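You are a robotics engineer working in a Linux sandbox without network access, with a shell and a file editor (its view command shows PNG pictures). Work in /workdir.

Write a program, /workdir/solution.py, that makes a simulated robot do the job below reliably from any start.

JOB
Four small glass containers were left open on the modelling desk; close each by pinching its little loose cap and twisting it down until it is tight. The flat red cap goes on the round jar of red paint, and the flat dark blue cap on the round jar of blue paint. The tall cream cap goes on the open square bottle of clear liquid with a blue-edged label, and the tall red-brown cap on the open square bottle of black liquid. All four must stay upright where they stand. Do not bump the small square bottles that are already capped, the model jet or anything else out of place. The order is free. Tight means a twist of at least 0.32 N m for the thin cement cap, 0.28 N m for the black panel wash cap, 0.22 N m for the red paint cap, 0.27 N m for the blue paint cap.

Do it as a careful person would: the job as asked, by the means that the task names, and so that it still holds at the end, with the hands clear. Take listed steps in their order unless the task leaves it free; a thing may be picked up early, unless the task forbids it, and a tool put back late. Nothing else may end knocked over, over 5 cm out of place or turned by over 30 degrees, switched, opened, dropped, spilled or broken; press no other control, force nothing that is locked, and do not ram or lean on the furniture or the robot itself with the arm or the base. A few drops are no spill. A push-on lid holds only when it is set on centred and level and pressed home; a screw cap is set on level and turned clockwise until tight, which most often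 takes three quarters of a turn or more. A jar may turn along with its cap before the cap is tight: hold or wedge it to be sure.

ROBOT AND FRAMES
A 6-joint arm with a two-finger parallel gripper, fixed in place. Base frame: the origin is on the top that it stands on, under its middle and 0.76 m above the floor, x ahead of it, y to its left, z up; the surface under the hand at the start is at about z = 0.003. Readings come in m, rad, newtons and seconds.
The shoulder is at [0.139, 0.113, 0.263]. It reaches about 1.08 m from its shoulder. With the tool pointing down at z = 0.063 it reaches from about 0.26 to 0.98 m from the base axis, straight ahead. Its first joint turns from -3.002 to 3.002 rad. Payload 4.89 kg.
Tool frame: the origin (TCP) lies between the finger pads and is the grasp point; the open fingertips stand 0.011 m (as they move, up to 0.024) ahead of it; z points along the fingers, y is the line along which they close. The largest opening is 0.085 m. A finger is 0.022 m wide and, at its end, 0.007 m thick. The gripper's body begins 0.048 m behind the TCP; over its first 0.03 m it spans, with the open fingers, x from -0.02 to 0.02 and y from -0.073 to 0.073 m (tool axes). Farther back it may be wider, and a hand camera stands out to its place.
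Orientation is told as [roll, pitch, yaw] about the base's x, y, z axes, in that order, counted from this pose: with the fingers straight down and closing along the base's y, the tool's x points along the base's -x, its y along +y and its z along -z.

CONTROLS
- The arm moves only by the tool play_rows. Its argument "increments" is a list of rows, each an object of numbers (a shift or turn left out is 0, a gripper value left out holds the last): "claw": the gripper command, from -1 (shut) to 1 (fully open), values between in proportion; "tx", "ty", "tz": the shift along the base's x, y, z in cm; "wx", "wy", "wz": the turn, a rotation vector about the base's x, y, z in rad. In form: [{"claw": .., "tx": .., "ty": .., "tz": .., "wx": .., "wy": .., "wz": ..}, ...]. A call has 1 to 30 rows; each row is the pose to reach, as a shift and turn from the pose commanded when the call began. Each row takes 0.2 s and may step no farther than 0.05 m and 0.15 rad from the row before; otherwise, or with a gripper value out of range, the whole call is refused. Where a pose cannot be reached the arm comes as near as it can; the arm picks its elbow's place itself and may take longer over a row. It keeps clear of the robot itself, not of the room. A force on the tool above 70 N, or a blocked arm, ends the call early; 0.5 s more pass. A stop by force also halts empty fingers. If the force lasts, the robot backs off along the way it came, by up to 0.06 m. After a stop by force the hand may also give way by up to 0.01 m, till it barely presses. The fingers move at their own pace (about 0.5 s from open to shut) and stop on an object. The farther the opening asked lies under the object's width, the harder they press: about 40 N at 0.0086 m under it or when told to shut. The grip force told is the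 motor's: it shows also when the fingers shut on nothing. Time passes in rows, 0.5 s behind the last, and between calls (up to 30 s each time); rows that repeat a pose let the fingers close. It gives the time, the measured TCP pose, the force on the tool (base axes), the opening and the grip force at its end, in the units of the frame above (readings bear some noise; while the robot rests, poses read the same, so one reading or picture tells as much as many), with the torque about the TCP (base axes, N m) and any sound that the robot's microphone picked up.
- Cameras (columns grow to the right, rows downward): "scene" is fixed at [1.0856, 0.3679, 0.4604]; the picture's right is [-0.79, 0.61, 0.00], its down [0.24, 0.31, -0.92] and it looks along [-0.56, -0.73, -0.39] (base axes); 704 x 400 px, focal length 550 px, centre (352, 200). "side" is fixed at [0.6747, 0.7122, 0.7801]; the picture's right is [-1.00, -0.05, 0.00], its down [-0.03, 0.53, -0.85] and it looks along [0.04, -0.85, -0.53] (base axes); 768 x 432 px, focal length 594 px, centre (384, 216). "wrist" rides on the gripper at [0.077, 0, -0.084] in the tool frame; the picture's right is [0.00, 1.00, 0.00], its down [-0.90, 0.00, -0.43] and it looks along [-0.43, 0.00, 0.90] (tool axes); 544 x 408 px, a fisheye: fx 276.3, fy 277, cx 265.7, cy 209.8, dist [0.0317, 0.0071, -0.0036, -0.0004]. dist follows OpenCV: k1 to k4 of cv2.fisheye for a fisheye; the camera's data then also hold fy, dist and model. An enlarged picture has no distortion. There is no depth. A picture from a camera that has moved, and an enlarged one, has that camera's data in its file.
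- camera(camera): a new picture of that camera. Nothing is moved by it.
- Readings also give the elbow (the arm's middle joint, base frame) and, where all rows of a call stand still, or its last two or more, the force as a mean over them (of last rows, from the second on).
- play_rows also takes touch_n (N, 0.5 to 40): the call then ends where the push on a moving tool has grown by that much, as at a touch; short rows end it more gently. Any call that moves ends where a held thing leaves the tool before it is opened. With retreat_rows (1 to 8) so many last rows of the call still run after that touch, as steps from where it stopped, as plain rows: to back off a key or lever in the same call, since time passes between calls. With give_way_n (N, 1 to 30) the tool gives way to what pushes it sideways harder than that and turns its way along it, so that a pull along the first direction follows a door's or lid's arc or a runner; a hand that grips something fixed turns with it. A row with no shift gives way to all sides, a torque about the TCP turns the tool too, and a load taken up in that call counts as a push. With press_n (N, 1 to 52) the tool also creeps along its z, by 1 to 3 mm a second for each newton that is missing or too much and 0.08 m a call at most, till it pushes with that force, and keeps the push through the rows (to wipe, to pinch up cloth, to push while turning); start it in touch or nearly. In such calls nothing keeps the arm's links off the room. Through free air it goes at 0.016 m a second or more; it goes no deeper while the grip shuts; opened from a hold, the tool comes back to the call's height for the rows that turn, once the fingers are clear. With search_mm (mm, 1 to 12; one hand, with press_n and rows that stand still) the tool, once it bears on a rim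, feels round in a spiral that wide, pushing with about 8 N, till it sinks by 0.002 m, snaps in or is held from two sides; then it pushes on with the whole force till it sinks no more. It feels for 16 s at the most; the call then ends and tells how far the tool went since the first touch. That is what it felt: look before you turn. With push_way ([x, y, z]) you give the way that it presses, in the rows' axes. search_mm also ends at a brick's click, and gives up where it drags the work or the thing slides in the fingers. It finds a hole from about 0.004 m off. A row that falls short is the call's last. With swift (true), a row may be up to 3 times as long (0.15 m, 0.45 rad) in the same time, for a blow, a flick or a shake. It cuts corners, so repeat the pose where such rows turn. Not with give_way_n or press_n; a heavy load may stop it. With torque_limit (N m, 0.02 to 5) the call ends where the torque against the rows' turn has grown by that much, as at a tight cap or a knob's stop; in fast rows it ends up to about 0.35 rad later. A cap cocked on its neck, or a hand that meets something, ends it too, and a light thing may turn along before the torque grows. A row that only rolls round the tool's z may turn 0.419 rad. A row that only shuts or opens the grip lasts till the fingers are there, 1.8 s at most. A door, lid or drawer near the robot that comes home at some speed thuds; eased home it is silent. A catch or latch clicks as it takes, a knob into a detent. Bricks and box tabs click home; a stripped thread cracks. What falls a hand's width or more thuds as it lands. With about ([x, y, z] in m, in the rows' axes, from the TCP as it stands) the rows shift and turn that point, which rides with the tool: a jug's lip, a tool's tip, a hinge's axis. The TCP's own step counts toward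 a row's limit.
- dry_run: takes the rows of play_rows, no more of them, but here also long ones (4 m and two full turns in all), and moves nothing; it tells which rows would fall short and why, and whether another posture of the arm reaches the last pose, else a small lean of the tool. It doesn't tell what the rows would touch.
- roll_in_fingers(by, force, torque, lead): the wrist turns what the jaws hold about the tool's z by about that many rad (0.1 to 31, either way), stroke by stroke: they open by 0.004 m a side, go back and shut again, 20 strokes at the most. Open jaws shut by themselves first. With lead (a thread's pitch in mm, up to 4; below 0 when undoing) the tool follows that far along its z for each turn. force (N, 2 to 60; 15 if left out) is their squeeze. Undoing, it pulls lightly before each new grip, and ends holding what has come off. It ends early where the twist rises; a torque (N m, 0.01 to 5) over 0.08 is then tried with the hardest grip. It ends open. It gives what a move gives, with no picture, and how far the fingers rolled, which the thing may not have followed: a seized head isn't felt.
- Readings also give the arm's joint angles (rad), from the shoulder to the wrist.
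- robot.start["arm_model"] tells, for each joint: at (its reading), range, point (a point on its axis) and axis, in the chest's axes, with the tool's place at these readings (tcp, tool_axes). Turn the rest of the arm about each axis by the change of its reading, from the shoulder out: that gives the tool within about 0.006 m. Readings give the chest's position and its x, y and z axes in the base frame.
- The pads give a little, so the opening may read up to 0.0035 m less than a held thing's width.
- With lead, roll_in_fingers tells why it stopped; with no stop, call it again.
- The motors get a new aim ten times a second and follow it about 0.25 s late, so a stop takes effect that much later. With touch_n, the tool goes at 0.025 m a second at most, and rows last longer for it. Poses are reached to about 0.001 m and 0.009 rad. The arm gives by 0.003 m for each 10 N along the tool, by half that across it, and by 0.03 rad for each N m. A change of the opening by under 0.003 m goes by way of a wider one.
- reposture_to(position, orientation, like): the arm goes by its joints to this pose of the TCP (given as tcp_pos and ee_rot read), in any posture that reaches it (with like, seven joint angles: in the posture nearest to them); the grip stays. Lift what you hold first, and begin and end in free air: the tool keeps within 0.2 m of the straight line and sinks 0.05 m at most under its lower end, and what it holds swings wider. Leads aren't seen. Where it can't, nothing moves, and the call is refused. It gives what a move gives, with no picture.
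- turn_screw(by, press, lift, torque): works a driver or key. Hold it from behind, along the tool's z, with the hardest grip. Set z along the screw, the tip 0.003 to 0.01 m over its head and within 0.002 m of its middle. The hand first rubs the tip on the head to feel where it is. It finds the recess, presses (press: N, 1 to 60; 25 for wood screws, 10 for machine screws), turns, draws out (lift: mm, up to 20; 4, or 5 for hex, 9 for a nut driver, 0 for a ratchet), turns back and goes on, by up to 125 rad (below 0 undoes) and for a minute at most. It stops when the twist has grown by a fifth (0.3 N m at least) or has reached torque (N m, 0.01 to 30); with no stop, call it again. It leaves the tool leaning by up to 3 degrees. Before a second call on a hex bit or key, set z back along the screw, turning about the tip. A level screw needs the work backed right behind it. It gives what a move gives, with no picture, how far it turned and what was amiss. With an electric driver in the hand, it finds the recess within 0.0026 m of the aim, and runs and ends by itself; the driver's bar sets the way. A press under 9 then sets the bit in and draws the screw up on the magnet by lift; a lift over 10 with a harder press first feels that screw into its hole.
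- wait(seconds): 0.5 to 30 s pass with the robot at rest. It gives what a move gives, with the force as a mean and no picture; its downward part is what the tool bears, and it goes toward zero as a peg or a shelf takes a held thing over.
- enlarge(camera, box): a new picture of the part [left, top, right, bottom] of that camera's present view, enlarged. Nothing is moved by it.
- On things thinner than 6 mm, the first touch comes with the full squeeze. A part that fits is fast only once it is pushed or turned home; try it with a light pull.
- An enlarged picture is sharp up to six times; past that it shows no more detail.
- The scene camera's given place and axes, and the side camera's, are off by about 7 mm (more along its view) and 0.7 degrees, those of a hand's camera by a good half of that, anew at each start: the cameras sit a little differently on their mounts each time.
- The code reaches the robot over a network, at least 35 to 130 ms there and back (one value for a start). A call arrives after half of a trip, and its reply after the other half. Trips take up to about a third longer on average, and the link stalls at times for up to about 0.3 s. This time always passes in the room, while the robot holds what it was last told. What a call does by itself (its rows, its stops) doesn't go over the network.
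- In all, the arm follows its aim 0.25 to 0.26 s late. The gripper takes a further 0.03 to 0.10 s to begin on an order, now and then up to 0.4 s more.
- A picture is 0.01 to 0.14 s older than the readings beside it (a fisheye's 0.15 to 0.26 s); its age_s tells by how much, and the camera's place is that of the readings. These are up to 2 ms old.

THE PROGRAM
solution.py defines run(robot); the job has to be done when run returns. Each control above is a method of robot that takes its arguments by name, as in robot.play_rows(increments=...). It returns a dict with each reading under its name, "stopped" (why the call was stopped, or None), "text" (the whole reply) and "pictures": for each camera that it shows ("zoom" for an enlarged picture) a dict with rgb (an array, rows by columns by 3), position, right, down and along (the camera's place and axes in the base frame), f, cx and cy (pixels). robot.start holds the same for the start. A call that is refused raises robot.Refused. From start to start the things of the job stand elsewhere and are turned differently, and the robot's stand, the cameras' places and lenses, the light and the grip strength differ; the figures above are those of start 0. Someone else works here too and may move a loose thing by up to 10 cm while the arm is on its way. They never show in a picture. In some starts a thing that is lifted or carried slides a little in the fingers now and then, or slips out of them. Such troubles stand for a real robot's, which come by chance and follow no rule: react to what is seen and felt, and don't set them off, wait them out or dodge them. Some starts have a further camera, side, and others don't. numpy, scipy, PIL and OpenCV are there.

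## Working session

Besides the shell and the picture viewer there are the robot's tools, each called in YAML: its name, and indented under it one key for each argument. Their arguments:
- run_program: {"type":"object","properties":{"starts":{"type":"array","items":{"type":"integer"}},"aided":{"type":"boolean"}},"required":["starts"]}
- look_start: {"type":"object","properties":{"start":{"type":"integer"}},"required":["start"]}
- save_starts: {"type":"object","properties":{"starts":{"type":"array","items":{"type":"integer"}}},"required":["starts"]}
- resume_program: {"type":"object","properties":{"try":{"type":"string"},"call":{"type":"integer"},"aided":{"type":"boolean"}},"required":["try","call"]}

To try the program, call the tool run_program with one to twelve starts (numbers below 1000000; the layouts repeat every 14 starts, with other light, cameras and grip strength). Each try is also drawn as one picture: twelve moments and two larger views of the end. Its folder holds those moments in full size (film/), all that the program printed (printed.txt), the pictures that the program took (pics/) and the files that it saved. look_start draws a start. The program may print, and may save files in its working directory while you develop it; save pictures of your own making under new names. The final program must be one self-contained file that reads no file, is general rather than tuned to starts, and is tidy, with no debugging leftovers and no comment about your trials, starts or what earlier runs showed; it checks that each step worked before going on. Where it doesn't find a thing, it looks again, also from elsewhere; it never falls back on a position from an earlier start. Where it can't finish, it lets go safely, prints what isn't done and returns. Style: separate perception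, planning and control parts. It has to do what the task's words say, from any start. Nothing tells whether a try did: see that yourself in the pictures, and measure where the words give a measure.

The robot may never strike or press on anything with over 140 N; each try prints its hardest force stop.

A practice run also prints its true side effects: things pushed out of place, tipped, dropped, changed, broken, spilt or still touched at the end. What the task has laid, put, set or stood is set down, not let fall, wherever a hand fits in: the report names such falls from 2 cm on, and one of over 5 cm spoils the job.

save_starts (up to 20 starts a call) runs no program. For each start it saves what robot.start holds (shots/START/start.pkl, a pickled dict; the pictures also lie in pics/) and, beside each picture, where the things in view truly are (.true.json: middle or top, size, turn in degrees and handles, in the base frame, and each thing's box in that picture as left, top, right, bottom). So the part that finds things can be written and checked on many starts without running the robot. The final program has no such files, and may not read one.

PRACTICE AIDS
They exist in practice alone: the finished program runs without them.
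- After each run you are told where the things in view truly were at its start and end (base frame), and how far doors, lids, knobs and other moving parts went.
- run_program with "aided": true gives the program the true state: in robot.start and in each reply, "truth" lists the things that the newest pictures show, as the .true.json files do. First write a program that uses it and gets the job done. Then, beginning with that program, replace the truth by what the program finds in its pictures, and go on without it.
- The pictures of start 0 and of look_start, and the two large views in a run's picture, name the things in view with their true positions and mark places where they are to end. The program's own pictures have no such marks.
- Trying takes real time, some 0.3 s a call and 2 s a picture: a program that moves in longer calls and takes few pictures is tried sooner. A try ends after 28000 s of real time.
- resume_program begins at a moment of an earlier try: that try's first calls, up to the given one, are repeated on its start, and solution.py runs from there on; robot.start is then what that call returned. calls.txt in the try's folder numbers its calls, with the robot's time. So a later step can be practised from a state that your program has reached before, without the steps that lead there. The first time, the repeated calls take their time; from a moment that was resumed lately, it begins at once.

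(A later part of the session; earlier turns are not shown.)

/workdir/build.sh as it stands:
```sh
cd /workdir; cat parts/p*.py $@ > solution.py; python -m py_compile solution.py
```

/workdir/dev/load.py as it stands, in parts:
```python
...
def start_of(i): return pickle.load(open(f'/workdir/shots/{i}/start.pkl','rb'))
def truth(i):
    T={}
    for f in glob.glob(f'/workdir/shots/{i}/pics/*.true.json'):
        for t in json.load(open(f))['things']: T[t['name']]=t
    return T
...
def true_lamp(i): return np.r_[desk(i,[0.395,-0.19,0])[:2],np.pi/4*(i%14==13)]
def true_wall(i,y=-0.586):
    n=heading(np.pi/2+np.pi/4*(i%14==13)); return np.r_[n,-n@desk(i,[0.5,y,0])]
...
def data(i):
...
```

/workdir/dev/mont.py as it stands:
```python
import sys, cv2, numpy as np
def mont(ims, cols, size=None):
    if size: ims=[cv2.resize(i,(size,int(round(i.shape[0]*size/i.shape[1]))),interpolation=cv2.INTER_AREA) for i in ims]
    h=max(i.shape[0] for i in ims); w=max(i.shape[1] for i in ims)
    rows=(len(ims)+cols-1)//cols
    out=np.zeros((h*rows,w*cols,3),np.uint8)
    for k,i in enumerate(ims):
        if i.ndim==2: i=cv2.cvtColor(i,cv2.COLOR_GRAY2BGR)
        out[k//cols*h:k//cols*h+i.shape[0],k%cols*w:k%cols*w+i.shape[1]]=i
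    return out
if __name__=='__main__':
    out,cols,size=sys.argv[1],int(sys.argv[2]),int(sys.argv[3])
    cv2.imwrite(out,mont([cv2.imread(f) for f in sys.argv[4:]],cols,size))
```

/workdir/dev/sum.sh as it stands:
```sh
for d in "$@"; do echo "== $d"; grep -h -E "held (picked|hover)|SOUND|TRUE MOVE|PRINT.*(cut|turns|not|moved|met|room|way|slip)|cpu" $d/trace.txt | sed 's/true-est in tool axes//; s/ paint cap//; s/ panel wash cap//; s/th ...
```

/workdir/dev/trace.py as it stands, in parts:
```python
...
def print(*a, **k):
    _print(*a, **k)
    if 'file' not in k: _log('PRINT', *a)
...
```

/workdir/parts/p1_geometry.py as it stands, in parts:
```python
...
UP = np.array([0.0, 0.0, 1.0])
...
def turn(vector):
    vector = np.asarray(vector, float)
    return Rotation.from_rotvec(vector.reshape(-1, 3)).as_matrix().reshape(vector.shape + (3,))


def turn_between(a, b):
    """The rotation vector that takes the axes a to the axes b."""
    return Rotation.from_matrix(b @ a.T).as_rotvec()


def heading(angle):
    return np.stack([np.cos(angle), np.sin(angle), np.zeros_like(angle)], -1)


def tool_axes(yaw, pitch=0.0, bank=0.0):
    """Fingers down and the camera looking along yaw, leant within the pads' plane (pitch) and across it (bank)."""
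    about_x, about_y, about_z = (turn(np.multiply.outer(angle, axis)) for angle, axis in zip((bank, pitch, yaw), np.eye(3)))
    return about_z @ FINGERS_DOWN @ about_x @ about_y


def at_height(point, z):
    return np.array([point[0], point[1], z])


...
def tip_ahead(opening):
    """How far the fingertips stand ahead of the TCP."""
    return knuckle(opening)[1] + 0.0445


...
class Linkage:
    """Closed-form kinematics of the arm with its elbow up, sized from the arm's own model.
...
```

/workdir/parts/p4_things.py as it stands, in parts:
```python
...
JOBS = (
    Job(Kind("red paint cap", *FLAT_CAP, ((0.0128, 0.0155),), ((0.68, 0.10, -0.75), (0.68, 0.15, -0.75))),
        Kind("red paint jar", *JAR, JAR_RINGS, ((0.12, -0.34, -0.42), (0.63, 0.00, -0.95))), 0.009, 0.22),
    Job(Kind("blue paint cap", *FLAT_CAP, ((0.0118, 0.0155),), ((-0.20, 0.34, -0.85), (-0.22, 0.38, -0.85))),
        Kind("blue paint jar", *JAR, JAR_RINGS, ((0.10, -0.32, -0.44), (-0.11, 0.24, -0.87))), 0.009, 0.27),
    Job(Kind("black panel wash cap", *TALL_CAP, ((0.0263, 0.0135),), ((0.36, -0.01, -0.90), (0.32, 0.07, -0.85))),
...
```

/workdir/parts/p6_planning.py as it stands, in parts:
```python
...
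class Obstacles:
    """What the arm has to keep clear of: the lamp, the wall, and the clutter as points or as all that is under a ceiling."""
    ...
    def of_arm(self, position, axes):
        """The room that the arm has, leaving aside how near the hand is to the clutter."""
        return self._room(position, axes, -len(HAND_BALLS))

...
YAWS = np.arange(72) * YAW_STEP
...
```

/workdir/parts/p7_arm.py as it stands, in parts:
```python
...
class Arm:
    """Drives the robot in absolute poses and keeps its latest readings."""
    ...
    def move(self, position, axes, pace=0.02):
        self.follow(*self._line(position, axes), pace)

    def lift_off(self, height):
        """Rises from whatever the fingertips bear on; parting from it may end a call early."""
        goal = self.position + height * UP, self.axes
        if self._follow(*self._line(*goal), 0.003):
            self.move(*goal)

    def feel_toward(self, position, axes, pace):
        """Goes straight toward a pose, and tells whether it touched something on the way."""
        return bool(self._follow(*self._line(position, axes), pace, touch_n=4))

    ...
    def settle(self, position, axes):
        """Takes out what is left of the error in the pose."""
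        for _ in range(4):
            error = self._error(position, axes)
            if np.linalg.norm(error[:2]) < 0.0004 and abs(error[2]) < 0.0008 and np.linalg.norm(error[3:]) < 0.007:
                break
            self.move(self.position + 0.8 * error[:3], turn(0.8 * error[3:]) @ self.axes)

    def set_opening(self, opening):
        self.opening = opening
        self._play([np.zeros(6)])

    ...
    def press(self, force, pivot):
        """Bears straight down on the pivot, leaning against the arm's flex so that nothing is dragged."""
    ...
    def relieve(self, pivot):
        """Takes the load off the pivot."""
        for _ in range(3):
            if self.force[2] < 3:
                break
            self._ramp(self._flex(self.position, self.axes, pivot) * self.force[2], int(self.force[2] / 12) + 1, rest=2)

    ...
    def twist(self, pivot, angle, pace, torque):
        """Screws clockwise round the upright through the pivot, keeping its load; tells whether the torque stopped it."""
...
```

```bash
cd /workdir && cat > dev/tight.py <<'E'
import sys,re,numpy as np
def vec(s,k): 
    m=re.search(k+r' \[([^\]]*)\]',s); return np.array(m.group(1).split(),float)
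for d in sys.argv[1:]:
    L=open(d+'/trace.txt').read().split('\n'); print('==',d)
    on=False
    for i,l in enumerate(L):
        if ' down ' in l:
            on='sweep 20 ' in l
            if on: st=re.search(r'yaw (\S+) pitch (\S+)',l).groups(); last=None; first=None
        if not on: continue
        if 'touch' in l and 'above' in l: t=vec(l,'touch'); first=vec(L[i-1],' p')
        if ' press p' in l: last=l
        if ' twist p' in l:
            r0=float(re.search(r'roll (\S+)',last).group(1)); r1=float(re.search(r'roll (\S+)',l).group(1))
            g=next((x for x in L[i:] if 'glance' in x),'')
            nm=re.search(r'glance (\w+ \w+)',g).group(1) if g else ''
            print(l.split(']')[0][1:].split()[0],'%-11s'%nm,'y%s p%s'%st,'sunk %.1f'%(first[2]-vec(last,' p')[2]),'F',vec(last,'F').round().astype(int),'w%.1f'%(1e3*float(re.search(r' w (\S+)',last).group(1))),'turn %d'%(r1-r0),
              'HIT' if 'torque' in l else ('slip F%s'%vec(l,'F').round().astype(int)+l.split(' w ')[1][6:40]), 'moved',vec(g,'cap')[:2] if g else '')
E
python dev/tight.py runs/023*
```

```text
== runs/023_start0
215 thin cement y0 p0 sunk 1.0 F [ 0  0 63] w13.0 turn 12 HIT moved [-0.   1.1]
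326 red paint   y250 p-4 sunk 1.5 F [-1  2 62] w13.7 turn 15 HIT moved [-2.1  0.4]
470 black panel y310 p-4 sunk 1.3 F [-1  0 63] w13.1 turn 12 HIT moved [-0.2  0.9]
547 blue paint  y345 p-4 sunk 1.2 F [-1  1 64] w14.2 turn 19 HIT moved [ 0.5 -0. ]
== runs/023_start10
225 thin cement y285 p-8 sunk 1.1 F [-1  1 62] w13.3 turn 19 slip F[-1  1 63]  moved [-1.2  1.1]
242 thin cement y285 p-8 sunk 1.3 F [ 1  1 63] w13.3 turn 3 HIT moved [0.8 2.1]
359 blue paint  y20 p-4 sunk 3.5 F [-1  1 63] w16.4 turn 20 slip F[-1  2 65]  moved [ 1.6 -0.6]
379 blue paint  y20 p-4 sunk 1.5 F [-1  2 62] w12.3 turn 8 HIT moved [-0.3  0.1]
463 red paint   y0 p0 sunk 1.3 F [ 0  0 64] w13.4 turn 14 HIT moved [-0.2  0.9]
558 black panel y0 p0 sunk 1.1 F [-1  0 64] w13.3 turn 13 HIT moved [-0.5  1.2]
== runs/023_start13
174 red paint   y350 p8 sunk 2.9 F [-1 -2 62] w15.8 turn 20 slip F[-1 -1 61]  moved [1.2 1.9]
186 red paint   y350 p8 sunk 1.7 F [ 0  0 64] w13.2 turn 18 slip F[-1 -2 62]  moved [-0.1  0.8]
201 red paint   y350 p8 sunk 1.5 F [-1 -1 63] w13.5 turn 19 slip F[ 0 -2 63]  moved [-0.2  0.3]
220 red paint   y350 p8 sunk 1.7 F [ 0 -1 63] w13.6 turn 19 slip F[ 1 -1 64]  moved [0.4 0.6]
232 red paint   y350 p8 sunk 1.6 F [-1  0 64] w13.6 turn 19 slip F[ 0 -1 65]  moved [ 0.3 -0.1]
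333 red paint   y135 p-8 sunk 1.6 F [ 0  0 62] w13.3 turn 13 HIT moved [-2.3 -0.3]
420 thin cement y0 p0 sunk 0.9 F [ 0  0 64] w13.6 turn 12 HIT moved [-0.4  0.8]
485 blue paint  y0 p0 sunk 3.3 F [-1 -1 62] w15.4 turn 20 slip F[ 1 -1 62]  moved [1.4 1.8]
499 blue paint  y0 p0 sunk 1.1 F [-1 -2 63] w13.6 turn 3 HIT moved [-0.4 -0.1]
577 black panel y0 p0 sunk 0.9 F [-2  0 62] w13.3 turn 11 HIT moved [-0.8  0.2]
== runs/023_start3
208 thin cement y0 p0 sunk 0.9 F [-2  1 62] w13.1 turn 10 HIT moved [-0.3  1. ]
285 red paint   y0 p0 sunk 1.0 F [ 1  0 62] w13.2 turn 13 HIT moved [1.2 0.2]
389 black panel y0 p0 sunk 0.7 F [ 1  0 62] w12.7 turn 11 HIT moved [-0.3  0.7]
465 blue paint  y0 p0 sunk 1.3 F [-1  0 63] w13.6 turn 20 slip F[ 0 -1 62]  moved [1.2 0.3]
479 blue paint  y0 p0 sunk 1.4 F [-1  1 62] w13.1 turn 3 HIT moved [ 0.3 -0.9]
== runs/023_start4
261 thin cement y0 p0 sunk 0.9 F [-1  0 63] w13.2 turn 11 HIT moved [0. 1.]
379 blue paint  y325 p-12 sunk 1.5 F [ 1  0 63] w13.7 turn 21 slip F[ 2  2 63]  moved [-1.2 -2.6]
397 blue paint  y325 p-12 sunk 1.5 F [ 0  1 64] w13.4 turn 4 HIT moved [-0.2  0.9]
498 red paint   y285 p-8 sunk 3.3 F [-1 -2 62] w17.2 turn 20 slip F[-2 -1 64]  moved [3.1 0.5]
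518 red paint   y285 p-8 sunk 1.4 F [-1  1 63] w13.3 turn 5 HIT moved [-0.2  1.6]
618 black panel y0 p0 sunk 1.0 F [ 0  2 64] w12.8 turn 9 HIT moved [0.  1.2]
== runs/023_start5
200 thin cement y0 p0 sunk 0.8 F [ 0  2 63] w13.7 turn 20 slip F[ 3 -2 61]  moved [0.1 0.8]
215 thin cement y0 p0 sunk 1.0 F [-2  1 62] w13.6 turn 20 slip F[ 1  0 60]  moved [-0.5 -0.1]
232 thin cement y0 p0 sunk 1.0 F [-1  0 62] w12.1 turn 4 HIT moved [-0.5  0.5]
369 red paint   y345 p-4 sunk 2.8 F [ 0  2 63] w11.5 turn 20 slip F[ 2 -2  9]  moved [0.5 0.2]
420 red paint   y350 p-4 sunk 3.3 F [ 0  1 62] w15.2 turn 20 slip F[-4  2 62]  moved [ 0.8 -1.2]
432 red paint   y350 p-4 sunk 1.4 F [ 0  0 63] w12.8 turn 6 HIT moved [-1.   1.2]
536 black panel y90 p-8 sunk 1.2 F [-1  0 62] w11.9 turn 19 slip F[-3 -2 65]  moved [-0.5  0.6]
556 black panel y90 p-8 sunk 3.4 F [-1  2 62] w15.9 turn 20 slip F[ 2  0 61]  moved [0.3 0.6]
578 black panel y90 p-8 sunk 1.2 F [-1  0 62] w13.3 turn 2 HIT moved [-0.4  0.7]
670 blue paint  y345 p-4 sunk 3.1 F [ 0 -1 63] w14.6 turn 20 slip F[-2 -2 62]  moved [1.  1.4]
686 blue paint  y345 p-4 sunk 1.8 F [ 0 -1 63] w11.8 turn 20 slip F[ 1  0 64] moved [ 0.3 -0.1]
706 blue paint  y345 p-4 sunk 3.5 F [-1  2 65] w16.4 turn 20 slip F[ 0  2 65] moved [-0.3 -1.7]
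724 blue paint  y345 p-4 sunk 1.4 F [ 1  0 64] w11.9 turn 5 HIT moved [-0.8  1. ]
== runs/023_start6
252 red paint   y215 p-4 sunk 3.2 F [-2  1 63] w15.9 turn 20 slip F[-1  2 64]  moved [ 0.8 -5. ]
270 red paint   y215 p-4 sunk 1.6 F [-1  1 62] w10.6 turn 3 HIT moved [-0.4  1.1]
360 thin cement y0 p0 sunk 1.2 F [ 0  0 63] w11.1 turn 11 HIT moved [-0.3  0.7]
464 blue paint  y340 p-8 sunk 1.6 F [ 0  1 63] w13.0 turn 20 slip F[ 0  0 63] moved [ 0.3 -0.4]
482 blue paint  y340 p-8 sunk 1.4 F [-1  0 63] w13.3 turn 2 HIT moved [-0.6  1.3]
555 black panel y0 p0 sunk 1.2 F [-1  0 64] w13.8 turn 13 HIT moved [-0.3  0.9]
== runs/023_start8
189 thin cement y0 p0 sunk 0.9 F [ 1  1 62] w14.1 turn 14 HIT moved [0.3 0.6]
275 red paint   y0 p0 sunk 4.2 F [ 0  0 63] w19.4 turn 13 HIT moved [ 1.  -2.1]
343 blue paint  y345 p-4 sunk 2.4 F [ 0  2 63] w10.9 turn 20 slip F[1 1 6]  moved [1.1 0.2]
399 blue paint  y345 p-4 sunk 2.1 F [-1  0 63] w14.5 turn 20 slip F[ 0 -2 63]  moved [2.  2.5]
417 blue paint  y345 p-4 sunk 1.9 F [ 0 -1 63] w13.0 turn 4 HIT moved [-1.7  1.1]
515 black panel y235 p0 sunk 0.9 F [-1  1 63] w14.1 turn 11 HIT moved [0.  0.9]
== runs/023_start9
213 thin cement y0 p0 sunk 1.1 F [-2  0 64] w13.7 turn 10 HIT moved [-0.3  0.9]
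342 blue paint  y0 p0 sunk 0.4 F [0 0 3] w12.4 turn 20 slip F[-1  0  5]  moved [ 1.  -1.2]
358 blue paint  y0 p0 sunk 1.6 F [-1  1 63] w14.2 turn 12 HIT moved [-1.4  0.6]
456 red paint   y230 p0 sunk 1.3 F [-1  1 64] w14.2 turn 14 HIT moved [0.1 0.4]
552 black panel y0 p0 sunk 0.9 F [-2  1 62] w14.3 turn 11 HIT moved [0.2 1.3]
```

```bash
cd /workdir && sh -c 'f(){ awk -v a=$2 -v b=$3 "{n=substr(\$1,2)+0} n>=a && n<=b" runs/023_start$1/trace.txt | cut -c1-140; echo; }; f 5 362 378; f 8 337 348; f 9 337 346; f 13 125 170' | grep -v -E "^[a-z]"
```

```text
[365 670] down yaw 345 pitch -4 sweep 20 hold [10.   0.  24.5] cost 1.40
[366 672]     _follow p [ 742.  -354.2   73.9] roll -23 F [-0.8 -1.   1. ] w 0.0125 stopped in row 5: the force on the tool changed by
[366 672]   touch [ 734.  -352.1   48.8] above aim 6.4
[367 675]     press p [ 742.2 -352.7   71.5] roll -23 F [ 0.7  4.6 45.8] w 0.0108 
[368 678]     press p [ 742.5 -352.7   71.1] roll -23 F [-0.3  2.3 62.6] w 0.0115 
[369 679]     twist p [ 737.8 -353.3   42.8] roll -3 F [ 1.6 -1.8  8.7] w 0.0694 
[374 687]     _follow p [ 736.9 -353.2   88.2] roll -3 F [-0.2  0.3  0.3] w 0.0119 stopped in row 3: the held thing left the tool; th
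[374 687] PRINT red paint jar: a move was cut short (stopped in row 3: the held thing left the tool; the commanded pose is now the measured 

[338 667] down yaw 345 pitch -4 sweep 20 hold [10.   0.  24.5] cost 1.19
[339 669]     _follow p [ 901.3 -331.1   73.6] roll -15 F [-0.3  0.   1.3] w 0.0124 stopped in row 6: the force on the tool changed by
[339 669]   touch [ 893.3 -329.    48.5] above aim 5.1
[340 672]     press p [ 901.4 -329.7   71.6] roll -15 F [ 1.7  3.4 48.2] w 0.0092 
[341 674]     press p [ 901.5 -329.8   71.3] roll -15 F [ 0.4  3.3 59. ] w 0.0106 
[342 676]     press p [ 901.6 -329.6   71.2] roll -15 F [-0.1  2.2 62.9] w 0.0109 
[343 678]     twist p [ 896.  -330.1   36.1] roll 5 F [1.2 0.7 6.1] w 0.0869 
[345 680]     relieve p [ 898.1 -330.9   48. ] roll 5 F [-1.  -0.5 11.3] w 0.0557 stopped in row 3: the held thing left the tool; th
[347 684] TRUE MOVE blue paint jar [0.896, -0.325, 0.024] [0.89, -0.332, 0.024]
[348 684]     _follow p [ 898.1 -331.1   55.7] roll 5 F [0.1 0.8 0.3] w 0.0284 stopped in row 1: the held thing left the tool; th
[348 684] PRINT blue paint jar: a move was cut short (stopped in row 1: the held thing left the tool; the commanded pose is now the measured

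[339 598] down yaw 0 pitch 0 sweep 20 hold [-0.   0.  24.5] cost 1.05
[340 599]     _follow p [ 758.8 -414.8   73. ] roll -40 F [ 0.2 -1.   0.9] w 0.0124 stopped in row 5: the force on the tool changed by
[340 599]   touch [ 758.8 -414.8   48.5] above aim 6.2
[341 602]     press p [ 758.8 -413.1   72.6] roll -40 F [-0.3  0.2  3.3] w 0.0124 stopped in row 10: the force on the tool passed it
[342 603]     twist p [ 760.  -413.2   72.7] roll -20 F [-1.   0.5  4.6] w 0.0118 
[346 607] glance blue paint cap [ 1.  -1.2  0. ] match 0.64 err [ 1.1  0.4 -1.7]

[126 327] held picked red paint cap true-est in tool axes [ 1.2 -0.3 -1.2] zspan 13.0
[132 348] glance red paint jar [ 0.2 -0.7  0. ] match 0.65 err [ 0.5 -0.3  0.4]
[133 348] held hover red paint cap true-est in tool axes [ 0.5  0.2 -4.7] zspan 13.0
[138 356] down yaw 150 pitch -4 sweep 40 hold [-3.1  0.  27.2] cost 1.03
[139 359]     _follow p [663.1  88.6  64.9] roll -155 F [ 0.5 -0.3  1.1] w 0.0298 stopped in row 12: the force on the tool changed b
[139 359]   touch [658.9  91.1  38. ] above aim 5.6
[140 361]     press p [662.9  89.2  64.6] roll -155 F [ 0.8 -0.3  8.3] w 0.0298 
[141 362]     press p [662.8  89.2  64.6] roll -155 F [0.3 0.6 8.9] w 0.0298 
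[141 362]   gap 1.3 [658.6  91.6  37.7]
[142 364]     press p [662.8  89.3  64.3] roll -155 F [ 0.7 -0.1 20.1] w 0.0298 
[143 365]     press p [662.9  89.3  64.2] roll -155 F [ 0.3 -0.2 22.3] w 0.0298 
[144 366]     twist p [663.3  88.9  64.5] roll -153 F [-0.3  0.2  3.4] w 0.0298 stopped in row 2: the torque grew by the amount as
[144 366]   gap 1.2 [659.1  91.4  37.6]
[146 368]     set_opening p [663.   88.7  65.3] roll -153 F [ 0.4 -0.4  0. ] w 0.0394 
[149 371]     set_opening p [663.6  88.9  64.3] roll -155 F [-0.9 -0.6  0. ] w 0.0309 
[150 373]     press p [662.6  89.   59.4] roll -155 F [ 0.8 -0.7  8.4] w 0.0309 
[151 375]     press p [662.9  88.5  58.9] roll -155 F [ 0.2 -1.1 19.3] w 0.0309 
[152 376]     press p [662.6  88.8  58.2] roll -155 F [-0.7 -0.3 20.1] w 0.0305 
[153 377]     press p [662.6  88.6  57. ] roll -155 F [ 0.6 -0.5 22.8] w 0.0302 
[154 378]     twist p [663.   88.6  57.7] roll -150 F [-0.3 -0.7  4.7] w 0.0302 stopped in row 3: the torque grew by the amount as
[154 378]   gap -5.6 [659.2  91.4  30.8]
[156 381]     set_opening p [662.7  88.6  58.5] roll -150 F [-0.2 -0.9  0.4] w 0.0393 
[163 401] fit red paint cap 3 [658.3  91.4  38.2] match 0.71 err [ 0.3  0.4 -1.8]
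[164 403]     set_opening p [644.7  53.5 155.2] roll 104 F [ 0.2 -0.1  0.5] w 0.0119 
[169 413] down yaw 350 pitch 8 sweep 20 hold [-10.    0.   24.5] cost 1.23
[170 414]     _follow p [652.1  92.4  77.9] roll 6 F [-0.6  0.7  1.5] w 0.0119 stopped in row 5: the force on the tool changed by
[170 414]   touch [658.5  91.2  52.3] above aim 6.0
```

```bash
cd /workdir
python - <<'E'
import re,glob,numpy as np
np.set_printoptions(precision=1,suppress=True,linewidth=200)
names=None; A=[];B=[]
for d in sorted(glob.glob('runs/023*')):
    L=open(d+'/trace.txt').read().split('\n')
    first={};closed={};touch=[]
    for i,l in enumerate(L):
        m=re.search(r'fit (.*) (\d) \[([^\]]*)\] match (\S+) err \[([^\]]*)\]',l)
        if m:
            p=np.array(m.group(3).split(),float); e=np.array(m.group(5).split(),float)
            if np.abs(e).max()>20: print('false',d[-7:],m.group(1),m.group(4)); continue
            (closed if p[2]>20 else first).setdefault(m.group(1),(e[2],float(m.group(4))))
        if ' down ' in l: on='sweep 20 ' in l and 'pitch 0' in l
        if 'touch' in l and 'above' in l and on: touch.append(round(float(l.split('[')[2].split(']')[0].split()[2])%20-9,1))
    names=list(first); A.append([first[n][0] for n in names]); B.append([closed[n][0] for n in names[:4]])
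    print(d[-7:],np.array(A[-1]),np.array(B[-1]),'touch',touch, 'minmatch',min(v[1] for v in list(first.values())+list(closed.values())), re.search(r'level (\S{6})',' '.join(L[:3])).group(1))
A=np.c_[A,B]; print(names); print(A.mean(0), A.std(0)); print((A-A.mean(1,keepdims=True)).std(0))
E
for r in 011 012 014 015; do echo $r $(tail -1 runs/${r}_start2/calls.txt); done; head -c 1500 runs/011_start2/printed.txt
```

```text
_start0 [-0.1 -1.1 -2.1 -0.2 -0.1 -0.9 -0.3 -1.2] [-1.6 -1.2 -0.7 -2.2] touch [0.0] minmatch 0.53 0.0049
start10 [-1.4 -1.6 -2.5 -1.1 -1.7 -1.6 -0.9 -0.2] [-2.1 -0.6 -1.5 -1.2] touch [-0.4, 0.1] minmatch 0.54 0.0043
start13 [-0.6 -0.8 -2.3 -0.8  0.4 -1.   0.   0.5] [-1.8 -0.9 -0.4 -0.5] touch [0.0, -0.4, -0.8, -0.1] minmatch 0.49 0.0045
_start3 [-1.4 -0.1 -2.  -0.4 -0.5 -1.1 -0.8 -1.2] [-1.9 -1.3 -1.  -1.7] touch [0.0, -0.7, -0.2, -0.5, -0.5] minmatch 0.52 0.0035
_start4 [-1.1  0.1 -1.7 -0.3  0.1 -0.6 -0.7 -0.9] [-0.8  0.1 -0.6 -2.4] touch [0.0, 0.0] minmatch 0.6 0.0049
_start5 [-0.3 -0.1 -2.1 -0.7 -0.3 -1.3 -0.4  0.1] [-1.6 -0.9 -0.6 -2.2] touch [0.2, 0.2, 0.1] minmatch 0.55 0.0050
_start6 [-0.7 -0.6 -1.5 -1.  -0.2 -0.7 -0.3 -0.6] [-2.1 -0.7 -0.2 -1.8] touch [0.1, 0.1] minmatch 0.55 0.0049
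_start8 [-0.5 -0.3 -1.2 -1.  -1.  -0.4 -1.  -0.1] [-1.9 -0.6 -0.5 -2. ] touch [0.0, -0.4, -0.1] minmatch 0.56 0.0049
_start9 [-0.9  0.4 -2.4 -0.5 -1.4 -0.1 -0.8 -2.4] [-0.7 -1.7 -2.  -1.7] touch [0.0, -0.5, -0.3, -0.5, 0.0] minmatch 0.56 0.0054
['red paint cap', 'blue paint cap', 'black panel wash cap', 'thin cement cap', 'red paint jar', 'blue paint jar', 'black panel wash', 'thin cement']
[-0.8 -0.5 -2.  -0.7 -0.5 -0.9 -0.6 -0.7 -1.6 -0.9 -0.8 -1.7] [0.4 0.6 0.4 0.3 0.7 0.4 0.3 0.8 0.5 0.5 0.5 0.6]
[0.4 0.6 0.4 0.4 0.5 0.4 0.3 0.8 0.5 0.4 0.4 0.6]
011 136 210.0 s play_rows
012 91 165.5 s camera
014 209 291.7 s play_rows
015 134 217.1 s camera
-0.5287488022090033
set_opening p [609.9 160.  295.6] tilt [0. 0.] roll 2.7 F [-0.1  0.9  0.1] w 0.0429 
roll_to p [ 848.2 -218.   198.9] tilt [0. 0.] roll -24.9 F [-0.4 -0.2 -0.3] w 0.0429 
follow p [ 850.  -219.    29.5] tilt [0. 0.] roll -24.9 F [ 0.3  0.5 -0.1] w 0.0429 
set_opening p [ 850.2 -219.4   31.6] tilt [0. 0.] roll -24.9 F [-0.4 -0.3  0. ] w 0.0303 
      blue paint jar: [0.89, -0.33, 0.024] y180.0 t0 blue paint cap: [0.85, -0.219, 0.012] y180.0 t0
roll_to p [ 892.9 -328.2  200.9] tilt [2. 0.] roll -41.7 F [ 0.5 -0.1  0.4] w 0.0303 
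follow p [ 891.7 -328.3   69.3] tilt [0. 0.] roll -41.6 F [-0.5 -0.2  0. ] w 0.0303 stopped in row 6: the force on the tool changed by as much a
      blue paint jar: [0.89, -0.33, 0.024] y180.0 t0 blue paint cap: [0.891, -0.328, 0.052] y-169.0 t0
['time: 39.2'] ['chest axes: [[1.0, 0.0, 0.0], [0.0, 1.0, 0.0], [0.0, 0.0, 1.0]]', 'stopped in row 5: it sank and bears again, or is held from two sides; the commanded pose is now the measured one'] [ 0.8883 -0.3277  0.0639] [-0.3  0.1  1.2]
      blue paint jar: [0.888, -0.328, 0.024] y-180.0 t0 blue paint cap: [0.888, -0.328, 0.046] y-168.0 t0
press p [ 888.2 -327.6   63.7] tilt [-2.  2.] roll -42.2 F [-0.5 -0.5 17.5] w 0.0303 
press p [ 888.4 -327.7   63.5] tilt [-2. -0.] roll -42.1 F [-1.7 -0.5 26.3] w 0.0303 
press p [ 888.2 -327.8   63.7] tilt [-0.  2.] roll -42.2 F [ 0.4  1.1 18.8] w 0.0303 
press p [ 888.4 -327.8   63.6] tilt [-2.  2.] roll -42.2 F [-0.9 -0.5 21.8] w 0.0303 
twist p
```

```bash
cd /workdir && grep -v "^press" runs/011_start2/printed.txt | cut -c1-150 | sed -n '10,50p'; awk 'NR%3==0' runs/011_start2/calls.txt | tr '\n' ';' | sed 's/ play_rows//g' | head -c 900
```

```text
['time: 39.2'] ['chest axes: [[1.0, 0.0, 0.0], [0.0, 1.0, 0.0], [0.0, 0.0, 1.0]]', 'stopped in row 5: it sank and bears again, or is held from two sid
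      blue paint jar: [0.888, -0.328, 0.024] y-180.0 t0 blue paint cap: [0.888, -0.328, 0.046] y-168.0 t0
twist p [ 887.9 -328.3   62.8] tilt [10.  7.] roll 26.7 F [-1.8 -0.6 21.2] w 0.0303 
      blue paint jar: [0.888, -0.328, 0.024] y179.0 t0 blue paint cap: [0.888, -0.328, 0.045] y123.0 t1
relieve p [ 888.4 -327.7   62.9] tilt [5. 5.] roll 26.8 F [-1.9 -0.4  3. ] w 0.0303 
relieve p [ 888.5 -327.6   63.7] tilt [5. 8.] roll 26.7 F [ 0.1  0.  -0.5] w 0.0303 
set_opening p [ 888.5 -327.6   63.7] tilt [5. 8.] roll 26.7 F [ 0.9 -0.1 -0.2] w 0.039 
roll_to p [ 888.9 -327.8   64. ] tilt [11.  7.] roll -41.5 F [-0.6  0.5  0. ] w 0.039 
set_opening p [ 889.1 -327.9   65.3] tilt [ 3. 13.] roll -41.5 F [-0.1  0.5  2.8] w 0.0301 
twist p [ 888.6 -328.4   64.5] tilt [20.  1.] roll 26.9 F [-1.3  0.4 22.1] w 0.0301 
      blue paint jar: [0.889, -0.328, 0.024] y177.0 t0 blue paint cap: [0.889, -0.328, 0.044] y54.0 t0
relieve p [ 890.1 -327.8   64.7] tilt [18. -0.] roll 27.0 F [-0.2 -0.4  0.7] w 0.0301 
set_opening p [ 889.9 -328.    64.6] tilt [18. -0.] roll 26.9 F [-0.1  0.   0.7] w 0.0393 
roll_to p [ 889.6 -328.4   64.3] tilt [22.  7.] roll -42.0 F [-0.4 -0.1 -0.9] w 0.0393 
set_opening p [ 889.6 -328.4   64.5] tilt [22.  7.] roll -41.9 F [0.2 0.9 1.1] w 0.0301 
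twist p [ 889.4 -327.3   63.3] tilt [ 22. -14.] roll 27.3 F [-0.4  0.9 21.9] w 0.0301 
      blue paint jar: [0.89, -0.328, 0.024] y176.0 t0 blue paint cap: [0.89, -0.328, 0.044] y-15.0 t0
relieve p [ 890.  -328.8   63.6] tilt [ 21. -12.] roll 27.3 F [-0.5  0.8  2.8] w 0.0301 
set_opening p [ 889.7 -328.8   62.5] tilt [ 21. -12.] roll 27.3 F [0.4 0.1 0. ] w 0.0395 
roll_to p [ 889.2 -328.3   62.7] tilt [19. -8.] roll -41.7 F [-0.5 -0.6 -0.4] w 0.0395 
set_opening p [ 889.4 -328.1   63.1] tilt [19. -8.] roll -41.7 F [-0.6 -0.1  1.2] w 0.0298 
twist p [ 889. -328.   62.] tilt [  7. -19.] roll 27.2 F [ 1.   2.2 25.5] w 0.0298 
      blue paint jar: [0.89, -0.329, 0.024] y175.0 t1 blue paint cap: [0.89, -0.329, 0.043] y-83.0 t1
relieve p [ 889.4 -328.3   63. ] tilt [  3. -18.] roll 27.3 F [0.6 0.6 1.2] w 0.0298 
set_opening p [ 889.5 -328.2   63. ] tilt [  3. -18.] roll 27.3 F [ 0.7 -0.7  0.5] w 0.0391 
roll_to p [ 889.3 -328.3   62.8] tilt [ 10. -14.] roll -41.9 F [0.8 0.2 0.1] w 0.0391 
set_opening p [ 889.4 -328.5   63. ] tilt [ 10. -14.] roll -41.8 F [-0.3 -0.7 -0.2] w 0.0308 
twist p [ 889.5 -328.1   62.4] tilt [ -3. -11.] roll 25.6 F [-0.2 -0.7  2.1] w 0.0308 stopped in row 11: the torque grew by the amount asked; the 
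      blue paint jar: [0.89, -0.329, 0.024] y173.0 t0 blue paint cap: [0.89, -0.329, 0.042] y-151.0 t0
set_opening p [ 889.4 -328.3   61.5] tilt [ -3. -11.] roll 25.6 F [-0.1 -1.2 -0.4] w 0.0396 
roll_to p [ 889.4 -328.2   61.9] tilt [-2. -5.] roll -24.7 F [ 0.  -0.1 -0.8] w 0.0396 
      blue paint jar: [0.89, -0.329, 0.024] y173.0 t0 blue paint cap: [0.89, -0.329, 0.042] y-151.0 t0
set_opening p [ 889.6 -329.5   81.8] tilt [-2. -5.] roll -24.7 F [-0.2 -0.4 -1.3] w 0.0146 
follow p [ 889.2 -329.1   73.1] tilt [3. 2.] roll -24.8 F [-1.2 -0.2  1.4] w 0.0146 stopped in row 5: the force on the tool changed by as much a
twist p [ 889.4 -330.3   71.3] tilt [4. 6.] roll -10.6 F [-1.  -2.  63.9] w 0.017 
0.27
      blue paint jar: [0.89, -0.329, 0.024] y165.0 t0 blue paint cap: [0.89, -0.329, 0.042] y-165.0 t0
relieve p [ 888.4 -328.8   72.8] tilt [4. 4.] roll -10.5 F [ 1.6 -0.5  5.8] w 0.0142 
relieve p [ 888.6 -328.9   73. ] tilt [-1.  8.] roll -10.5 F [-0.7  0.3  0.5] w 0.0142 stopped in row 3: the held thing left the tool; the commande
-2.2574269323489498
set_opening p [ 888.4 -327.1  148.7] tilt [-1.  8.] roll -10.4 F [ 0.1 -0.5  0.4] w 0.0395 
3 6.7 s;6 10.6 s;9 13.7 s;12 17.8 s;15 21.1 s;18 24.9 s;21 28.8 s;24 31.9 s;27 39.2 s;30 42.6 s;33 48.7 s;36 51.5 s;39 55.8 s;42 62.1 s;45 64.8 s;48 69.5 s;51 75.9 s;54 78.7 s;57 83.4 s;60 87.7 s;63 92.3 s camera;66 96.8 s;69 101.4 s;72 105.4 s;75 108.2 s;78 111.5 s;81 115.2 s;84 121.2 s;87 128.3 s;90 132.4 s;93 138.3 s;96 141.7 s;99 145.5 s;102 148.5 s;105 151.7 s camera;108 157.1 s;111 162.2 s;114 179.6 s camera;117 183.6 s;120 186.2 s;123 188.8 s;126 192.2 s;129 196.1 s;132 202.4 s;135 208.5 s;
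```

```bash
cd /workdir && grep camera runs/011_start2/calls.txt | tr '\n' ';'; sed -n '84,100p' runs/011_start2/calls.txt | tr '\n' ';'; echo; cat > dev/t24.py <<'E'
import sys; sys.path.insert(0,'dev')
from load import *
import pickle
# arm room for upright / leaning press in every layout (true lamp, true wall)
for n in range(14):
    st=start_of(n); lk=Linkage(st); T=data(n)[1] if False else None
    tr=truth(n)
    ob=Obstacles(lk,true_lamp(n),true_wall(n),clutter=np.array([[5,5,5,0.]]))
    out=[]
    for j in JOBS:
        if j.container.name not in tr: out.append('?'); continue
        c=np.array(tr[j.container.name]['centre']); top=at_height(c,0.003+j.container.height-j.overlap+j.cap.height)
        r=[]
        for lean in (0,2,4):
            best=-1
            for d in np.radians(np.arange(0,360,15)):
                ax=turn(np.radians(lean)*heading(np.array(d)))@tool_axes(YAWS[::3],0.0)
                best=max(best,ob.of_arm(top-0.0245*ax[...,2],ax).max())
            r.append(int(round(best*1000)))
        out.append('/'.join(map(str,r)))
    print(n,out)
E
sed -n 1,60p dev/load.py | grep -n "^def" ; python dev/t24.py
```

```text
16 21.2 s camera;26 33.8 s camera;28 39.3 s camera;34 48.8 s camera;43 62.2 s camera;52 76.0 s camera;63 92.3 s camera;71 104.2 s camera;74 107.0 s camera;86 126.1 s camera;105 151.7 s camera;112 162.3 s camera;114 179.6 s camera;118 183.7 s camera;122 187.4 s camera;134 206.5 s camera;84 121.2 s play_rows;85 126.0 s play_rows;86 126.1 s camera;87 128.3 s play_rows;88 129.7 s play_rows;89 131.1 s play_rows;90 132.4 s play_rows;91 133.6 s play_rows;92 137.1 s play_rows;93 138.3 s play_rows;94 139.7 s play_rows;95 140.7 s play_rows;96 141.7 s play_rows;97 142.7 s play_rows;98 143.7 s play_rows;99 145.5 s play_rows;100 146.5 s play_rows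;
5:def start_of(i): return pickle.load(open(f'/workdir/shots/{i}/start.pkl','rb'))
6:def truth(i):
11:def desk(i,P):
16:def axes_of(e): return Rotation.from_euler('xyz',e).as_matrix()@FINGERS_DOWN
17:def true_lamp(i): return np.r_[desk(i,[0.395,-0.19,0])[:2],np.pi/4*(i%14==13)]
18:def true_wall(i,y=-0.586):
21:def data(i):
30:def grid_of(ims,cols,f,w=None):
35:def topmap(P,mid,half,cell,zmax=0.2,dot=1):
42:def start_views(s,cams):
0 ['54/58/62', '10/22/31', '9/21/31', '61/62/62']
1 ['39/45/50', '-6/7/18', '43/51/59', '60/68/70']
2 ['57/57/58', '10/22/32', '45/52/60', '4/17/28']
3 ['40/48/56', '49/59/67', '70/70/70', '43/51/54']
4 ['24/28/32', '-8/-1/6', '35/45/54', '47/48/48']
5 ['53/57/60', '10/22/32', '-1/9/19', '47/54/56']
6 ['42/47/52', '2/14/24', '67/70/70', '46/53/55']
7 ['-10/-1/8', '10/23/32', '69/70/70', '47/52/58']
8 ['62/66/68', '10/22/32', '21/28/36', '61/62/63']
9 ['36/44/52', '60/61/63', '36/46/56', '50/55/58']
10 ['63/66/69', '7/18/28', '68/69/70', '17/25/33']
11 ['25/35/45', '10/22/31', '68/69/70', '66/70/70']
12 ['38/46/54', '10/22/31', '68/69/70', '39/49/56']
13 ['3/11/20', '1/14/24', '70/70/70', '33/40/48']
```

```bash
cd /workdir && cat > dev/e17.py <<'E'


np.set_printoptions(precision=1, suppress=True, linewidth=200)
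def run(robot):
    arm = Arm(robot)
    orig = arm._read
    def rd(rep):
        arm.torque = np.array(rep['ft_torque']); return orig(rep)
    arm._read = rd
    def tr():
        T = {t['name']: t for t in robot.camera(camera='wrist')['truth']}
        j, c = T['blue paint jar'], T.get('blue paint cap')
        return j, c
    j, c = tr(); print(j)
    def turn_of(t): return [v for k, v in t.items() if 'turn' in k or 'yaw' in k][0]
    arm.opening = 0.04
    arm.move(arm.position + 0.04 * UP, arm.axes)
    arm.set_opening(0.0)
    def cop(pivot):
        F, T = arm.force, arm.torque; rz = pivot[2] - arm.position[2]
        return arm.position[:2] + np.array([(rz * F[0] - T[1]) / F[2], (T[0] + rz * F[1]) / F[2]])
    for yaw, bank, limits in ((0, 4, (0.365, 0.285, 0.31)), (0, 0, (0.285, 0.31)), (70, 10, (0.285, 0.31)), (70, -2, (0.285, 0.31))):
        axes = tool_axes(np.radians(yaw), 0.0, np.radians(bank))
        hold = np.array([0, 0.007 * np.sign(bank), tip_ahead(0.0)])
        for lim in limits:
            j, c = tr()
            top = at_height(j['centre'], 0.049)
            p = top - axes @ hold
            arm.move(p + 0.02 * UP, axes); arm.settle(p + 0.02 * UP, axes)
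            j, c = tr(); j0, c0 = turn_of(j), turn_of(c)
            arm.feel_toward(p + 0.004 * UP, axes, 0.005); arm.settle(p + 0.004 * UP, axes)
            arm.feel_toward(p - 0.005 * UP, axes, 0.0015)
            pivot = arm.position + arm.axes @ hold; z0 = arm.position[2]
            arm.press(63, pivot)
            print('yaw', yaw, 'bank', bank, 'lim', lim, 'touch %.1f sunk %.1f' % (pivot[2] * 1000, (z0 - arm.position[2]) * 1000), 'F', arm.force, 'w', arm.width, 'cop', (cop(pivot) - top[:2]) * 1000, 'tilt', np.degrees(turn_between(axes, arm.axes)), elbow(robot, arm))
            a0 = arm.axes
            hit = arm.twist(pivot, np.radians(20), 0.12, lim)
            print('    hit', hit, 'turned %.1f' % -np.degrees(turn_between(a0, arm.axes)[2]), 'F', arm.force, 'w', arm.width, 'cop', (cop(pivot) - top[:2]) * 1000 if not hit else '')
            arm.relieve(pivot); arm.lift_off(0.02)
            j2, c2 = tr()
            print('    jar turned', (j0 - turn_of(j2)) % 360, 'cap turned', (c0 - turn_of(c2)) % 360, 'moved', (np.array(j2['centre']) - j['centre']) * 1000)
def elbow(robot, arm): return ''
E
sh build.sh dev/e17.py
```

```text
(no output)
```

resume_program:
  try: "runs/011_start2"
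  call: 105
  aided: true

```text
start 2: the program ran to its end; ended at 351 s after 148 calls; force stops 5, the hardest at 99 N; side effects: none; picture: runs/024_start2/film.png
truly, at the start (base frame, m): black panel wash middle [0.735, -0.45, 0.028], turned -29.0 degrees; thin cement middle [0.831, -0.459, 0.028], turned 71.0 degrees; red paint jar middle [0.782, -0.384, 0.024], turned 73.0 degrees; blue paint jar middle [0.89, -0.33, 0.024], turned 180.0 degrees; grey panel wash middle [0.6, -0.43, 0.028], turned -150.0 degrees; port wing middle [0.567, -0.087, 0.072], turned -138.0 degrees; cockpit canopy middle [0.64, -0.044, 0.012], turned 172.0 degrees; missile pylon middle [0.72, -0.105, 0.031], turned -136.0 degrees; red paint cap middle [0.8, -0.04, 0.012], turned 180.0 degrees; port wheel middle [0.613, -0.144, 0.035], turned -150.0 degrees; desk lamp shade middle [0.395, -0.19, 0.283], turned to 0.0 degrees (shut 0.0, open 45.0); model jet middle [0.686, -0.159, 0.075], turned -150.0 degrees; port tailplane middle [0.519, -0.177, 0.061], turned to 0.0 degrees (shut 0.0, open 16.0); work mat middle [0.679, -0.148, 0.004], turned 180.0 degrees; turntable plate middle [0.697, -0.162, 0.02], turned to -0.0 degrees (shut 0.0, open 360.0); paint turntable middle [0.697, -0.162, 0.009], turned -180.0 degrees
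truly, at the end (base frame, m): black panel wash middle [0.736, -0.448, 0.028], turned -31.0 degrees; thin cement middle [0.831, -0.459, 0.028], turned 71.0 degrees; red paint jar middle [0.782, -0.384, 0.024], turned 73.0 degrees; blue paint jar middle [0.886, -0.322, 0.024], turned 60.0 degrees; grey panel wash middle [0.6, -0.43, 0.028], turned -150.0 degrees; blue paint cap middle [0.886, -0.322, 0.042], turned 83.0 degrees; airbrush stand middle [0.967, -0.35, 0.039], turned -180.0 degrees; lid middle [0.938, -0.288, 0.016], turned 11.0 degrees; airbrush trigger middle [0.986, -0.347, 0.1], slid to -0.0 (shut 0.0, open 0.003); airbrush middle [1.004, -0.337, 0.089], turned -151.0 degrees; lid middle [0.966, -0.289, 0.016], turned 7.0 degrees; grey oil tube middle [0.928, -0.236, 0.01], turned 11.0 degrees; mixing cup middle [0.895, -0.423, 0.028], turned 180.0 degrees; black oil tube middle [0.959, -0.237, 0.01], turned 7.0 degrees; lid middle [0.994, -0.284, 0.016], turned 4.0 degrees; levelling thinner middle [0.978, -0.432, 0.087], turned -138.0 degrees
truly, parts that move: desk lamp shade turns from 0 (shut) to 45 (open) degrees: 0 at the start, 0 to 0 on the way, 0 at the end; port tailplane turns from 0 (shut) to 16 (open) degrees: 0 at the start, 0 to 0 on the way, 0 at the end; turntable plate turns from 0 (shut) to 360 (open) degrees: -0 at the start, -0 to -0 on the way, -0 at the end; airbrush trigger slides from 0 (shut) to 3 (open) mm: -0 at the start, -0 to -0 on the way, -0 at the end
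{'name': 'blue paint jar', 'centre': [0.89, -0.325, 0.024], 'size': [0.032, 0.032, 0.042], 'yaw': 163.0, 'tilt': 0, 'foot_top_z': [0.003, 0.045]}
yaw 0 bank 4 lim 0.365 touch 48.0 sunk 1.4 F [ 0.4  0.6 62.4] w 0.0002 cop [ 0.1 -6.9] tilt [-0.9  0.  -0.2] 
    hit False turned 19.7 F [ 2.6  0.3 63.1] w 0.0002 cop [-1.5 -7.7]
    jar turned 14.0 cap turned 19.0 moved [-1.  1.  0.]
yaw 0 bank 4 lim 0.285 touch 48.1 sunk 1.3 F [-0.1  1.5 62.9] w 0.0002 cop [-0.7 -7. ] tilt [-0.6 -0.4  0.1] 
    hit True turned 4.9 F [-1.1 -0.6  6.8] w 0.0002 cop 
    jar turned 6.0 cap turned 7.0 moved [0. 0. 0.]
yaw 0 bank 4 lim 0.31 touch 48.0 sunk 1.4 F [-0.8  1.6 62.3] w 0.0002 cop [-0.6 -6.7] tilt [-0.9 -0.2 -0. ] 
    hit False turned 19.7 F [ 2.9 -0.2 63.3] w 0.0002 cop [-2.8 -5.4]
    jar turned 18.0 cap turned 19.0 moved [-1.  0.  0.]
yaw 0 bank 0 lim 0.285 touch 48.4 sunk -0.5 F [-1.4  0.6 -1.8] w 0.0002 cop [-41.4  47.8] tilt [ 0.   0.  -0.2] 
    hit False turned 19.7 F [0.1 0.  8.1] w 0.0002 cop [-4.3 -4.1]
    jar turned 19.0 cap turned 19.0 moved [0. 1. 0.]
yaw 0 bank 0 lim 0.31 touch 48.4 sunk 1.3 F [-1.6  0.2 62.2] w 0.0002 cop [-1.1 -0.4] tilt [-0.3 -0.4  0.1] 
    hit True turned 4.7 F [-1.1  0.6  6.9] w 0.0002 cop 
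    jar turned 7.0 cap turned 6.0 moved [-1.  0.  0.]
yaw 70 bank 10 lim 0.285 touch 47.8 sunk 2.0 F [ 1.7 -1.5 62. ] w 0.0002 cop [ 6.  -1.4] tilt [-0.5 -1.2  0.1] 
    hit True turned 3.7 F [-0.2  0.1  8.3] w 0.0002 cop 
    jar turned 5.0 cap turned 6.0 moved [-1.  1.  0.]
yaw 70 bank 10 lim 0.31 touch 47.4 sunk 1.4 F [ 4.9  1.2 52.6] w 0.0002 cop [ 0.7 -2.2] tilt [-0.3 -1.4  0.5] 
    hit True turned 8.5 F [-0.1 -0.4  7.5] w 0.0002 cop 
    jar turned 8.0 cap turned 9.0 moved [-1.  1.  0.]
yaw 70 bank -2 lim 0.285 touch 48.1 sunk 1.1 F [ 0.6  0.1 62.6] w 0.0002 cop [-6.5  2.2] tilt [ 0.   0.1 -0.1] 
    hit True turned 4.3 F [-0.6 -0.9  4.7] w 0.0002 cop 
    jar turned 7.0 cap turned 7.0 moved [ 1. -1.  0.]
yaw 70 bank -2 lim 0.31 touch 48.2 sunk 1.4 F [ 0.  -0.1 61.8] w 0.0002 cop [-2.3  1. ] tilt [-0.   0.4 -0.1] 
    hit False turned 20.0 F [-0.5 -2.1 53.3] w 0.0002 cop [-8.7  6.2]
    jar turned 19.0 cap turned 19.0 moved [0. 0. 0.]
```

```bash
cd /workdir && python - <<'E'
s=open('dev/e17.py').read()
s=s.replace("arm.torque = np.array(rep['ft_torque']); return orig(rep)","""arm.torque = np.array(rep['ft_torque'])
        st = rep.get('stopped') or ''
        if st and 'torque grew' not in st and 'changed by' not in st: print('      STOP', st[:150], rep['force'])
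        return orig(rep)""")
s=s.replace("hold = np.array([0, 0.007 * np.sign(bank), tip_ahead(0.0)])","hold = np.array([0, 0.0, tip_ahead(0.0)])")
s=s.replace("((0, 4, (0.365, 0.285, 0.31)), (0, 0, (0.285, 0.31)), (70, 10, (0.285, 0.31)), (70, -2, (0.285, 0.31)))","((0, 4, (0.365, 0.30, 0.315, 0.33)), (0, 0, (0.30, 0.315, 0.33)), (70, 12, (0.30, 0.315, 0.33)), (70, -2, (0.30, 0.315)))")
s=s.replace("    j, c = tr(); print(j)\n","    print(arm.position, arm.width)\n")
s=s.replace("T = {t['name']: t for t in robot.camera(camera='wrist')['truth']}","T = {t['name']: t for t in robot.camera(camera='wrist')['truth']}")
open('dev/e17.py','w').write(s)
E
sh build.sh dev/e17.py; tail -c 600 runs/011_start2/printed.txt
```

```text
press p [ 830.2 -456.4   77. ] tilt [1. 5.] roll -143.9 F [-2.   3.9 35.7] w 0.0116 
press p [ 830.4 -456.3   76.8] tilt [-1.  3.] roll -143.6 F [-1.4  1.1 54.9] w 0.0119 
press p [ 830.3 -456.3   76.8] tilt [-2.  1.] roll -143.5 F [-1.1 -0.4 58.8] w 0.0124 
twist p [ 829.9 -456.3   76.7] tilt [8. 4.] roll -129.8 F [-0.4  0.6 58.6] w 0.0124 
0.38
      thin cement: [0.831, -0.457, 0.028] y69.0 t0 thin cement cap: [0.711, -0.52, 0.013] y-180.0 t0
relieve p [ 830.1 -455.5   77.4] tilt [-3. 10.] roll -129.1 F [-0.4 -0.1  0.6] w 0.0107 stopped in row 7: the held thing left the tool; the commande
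```

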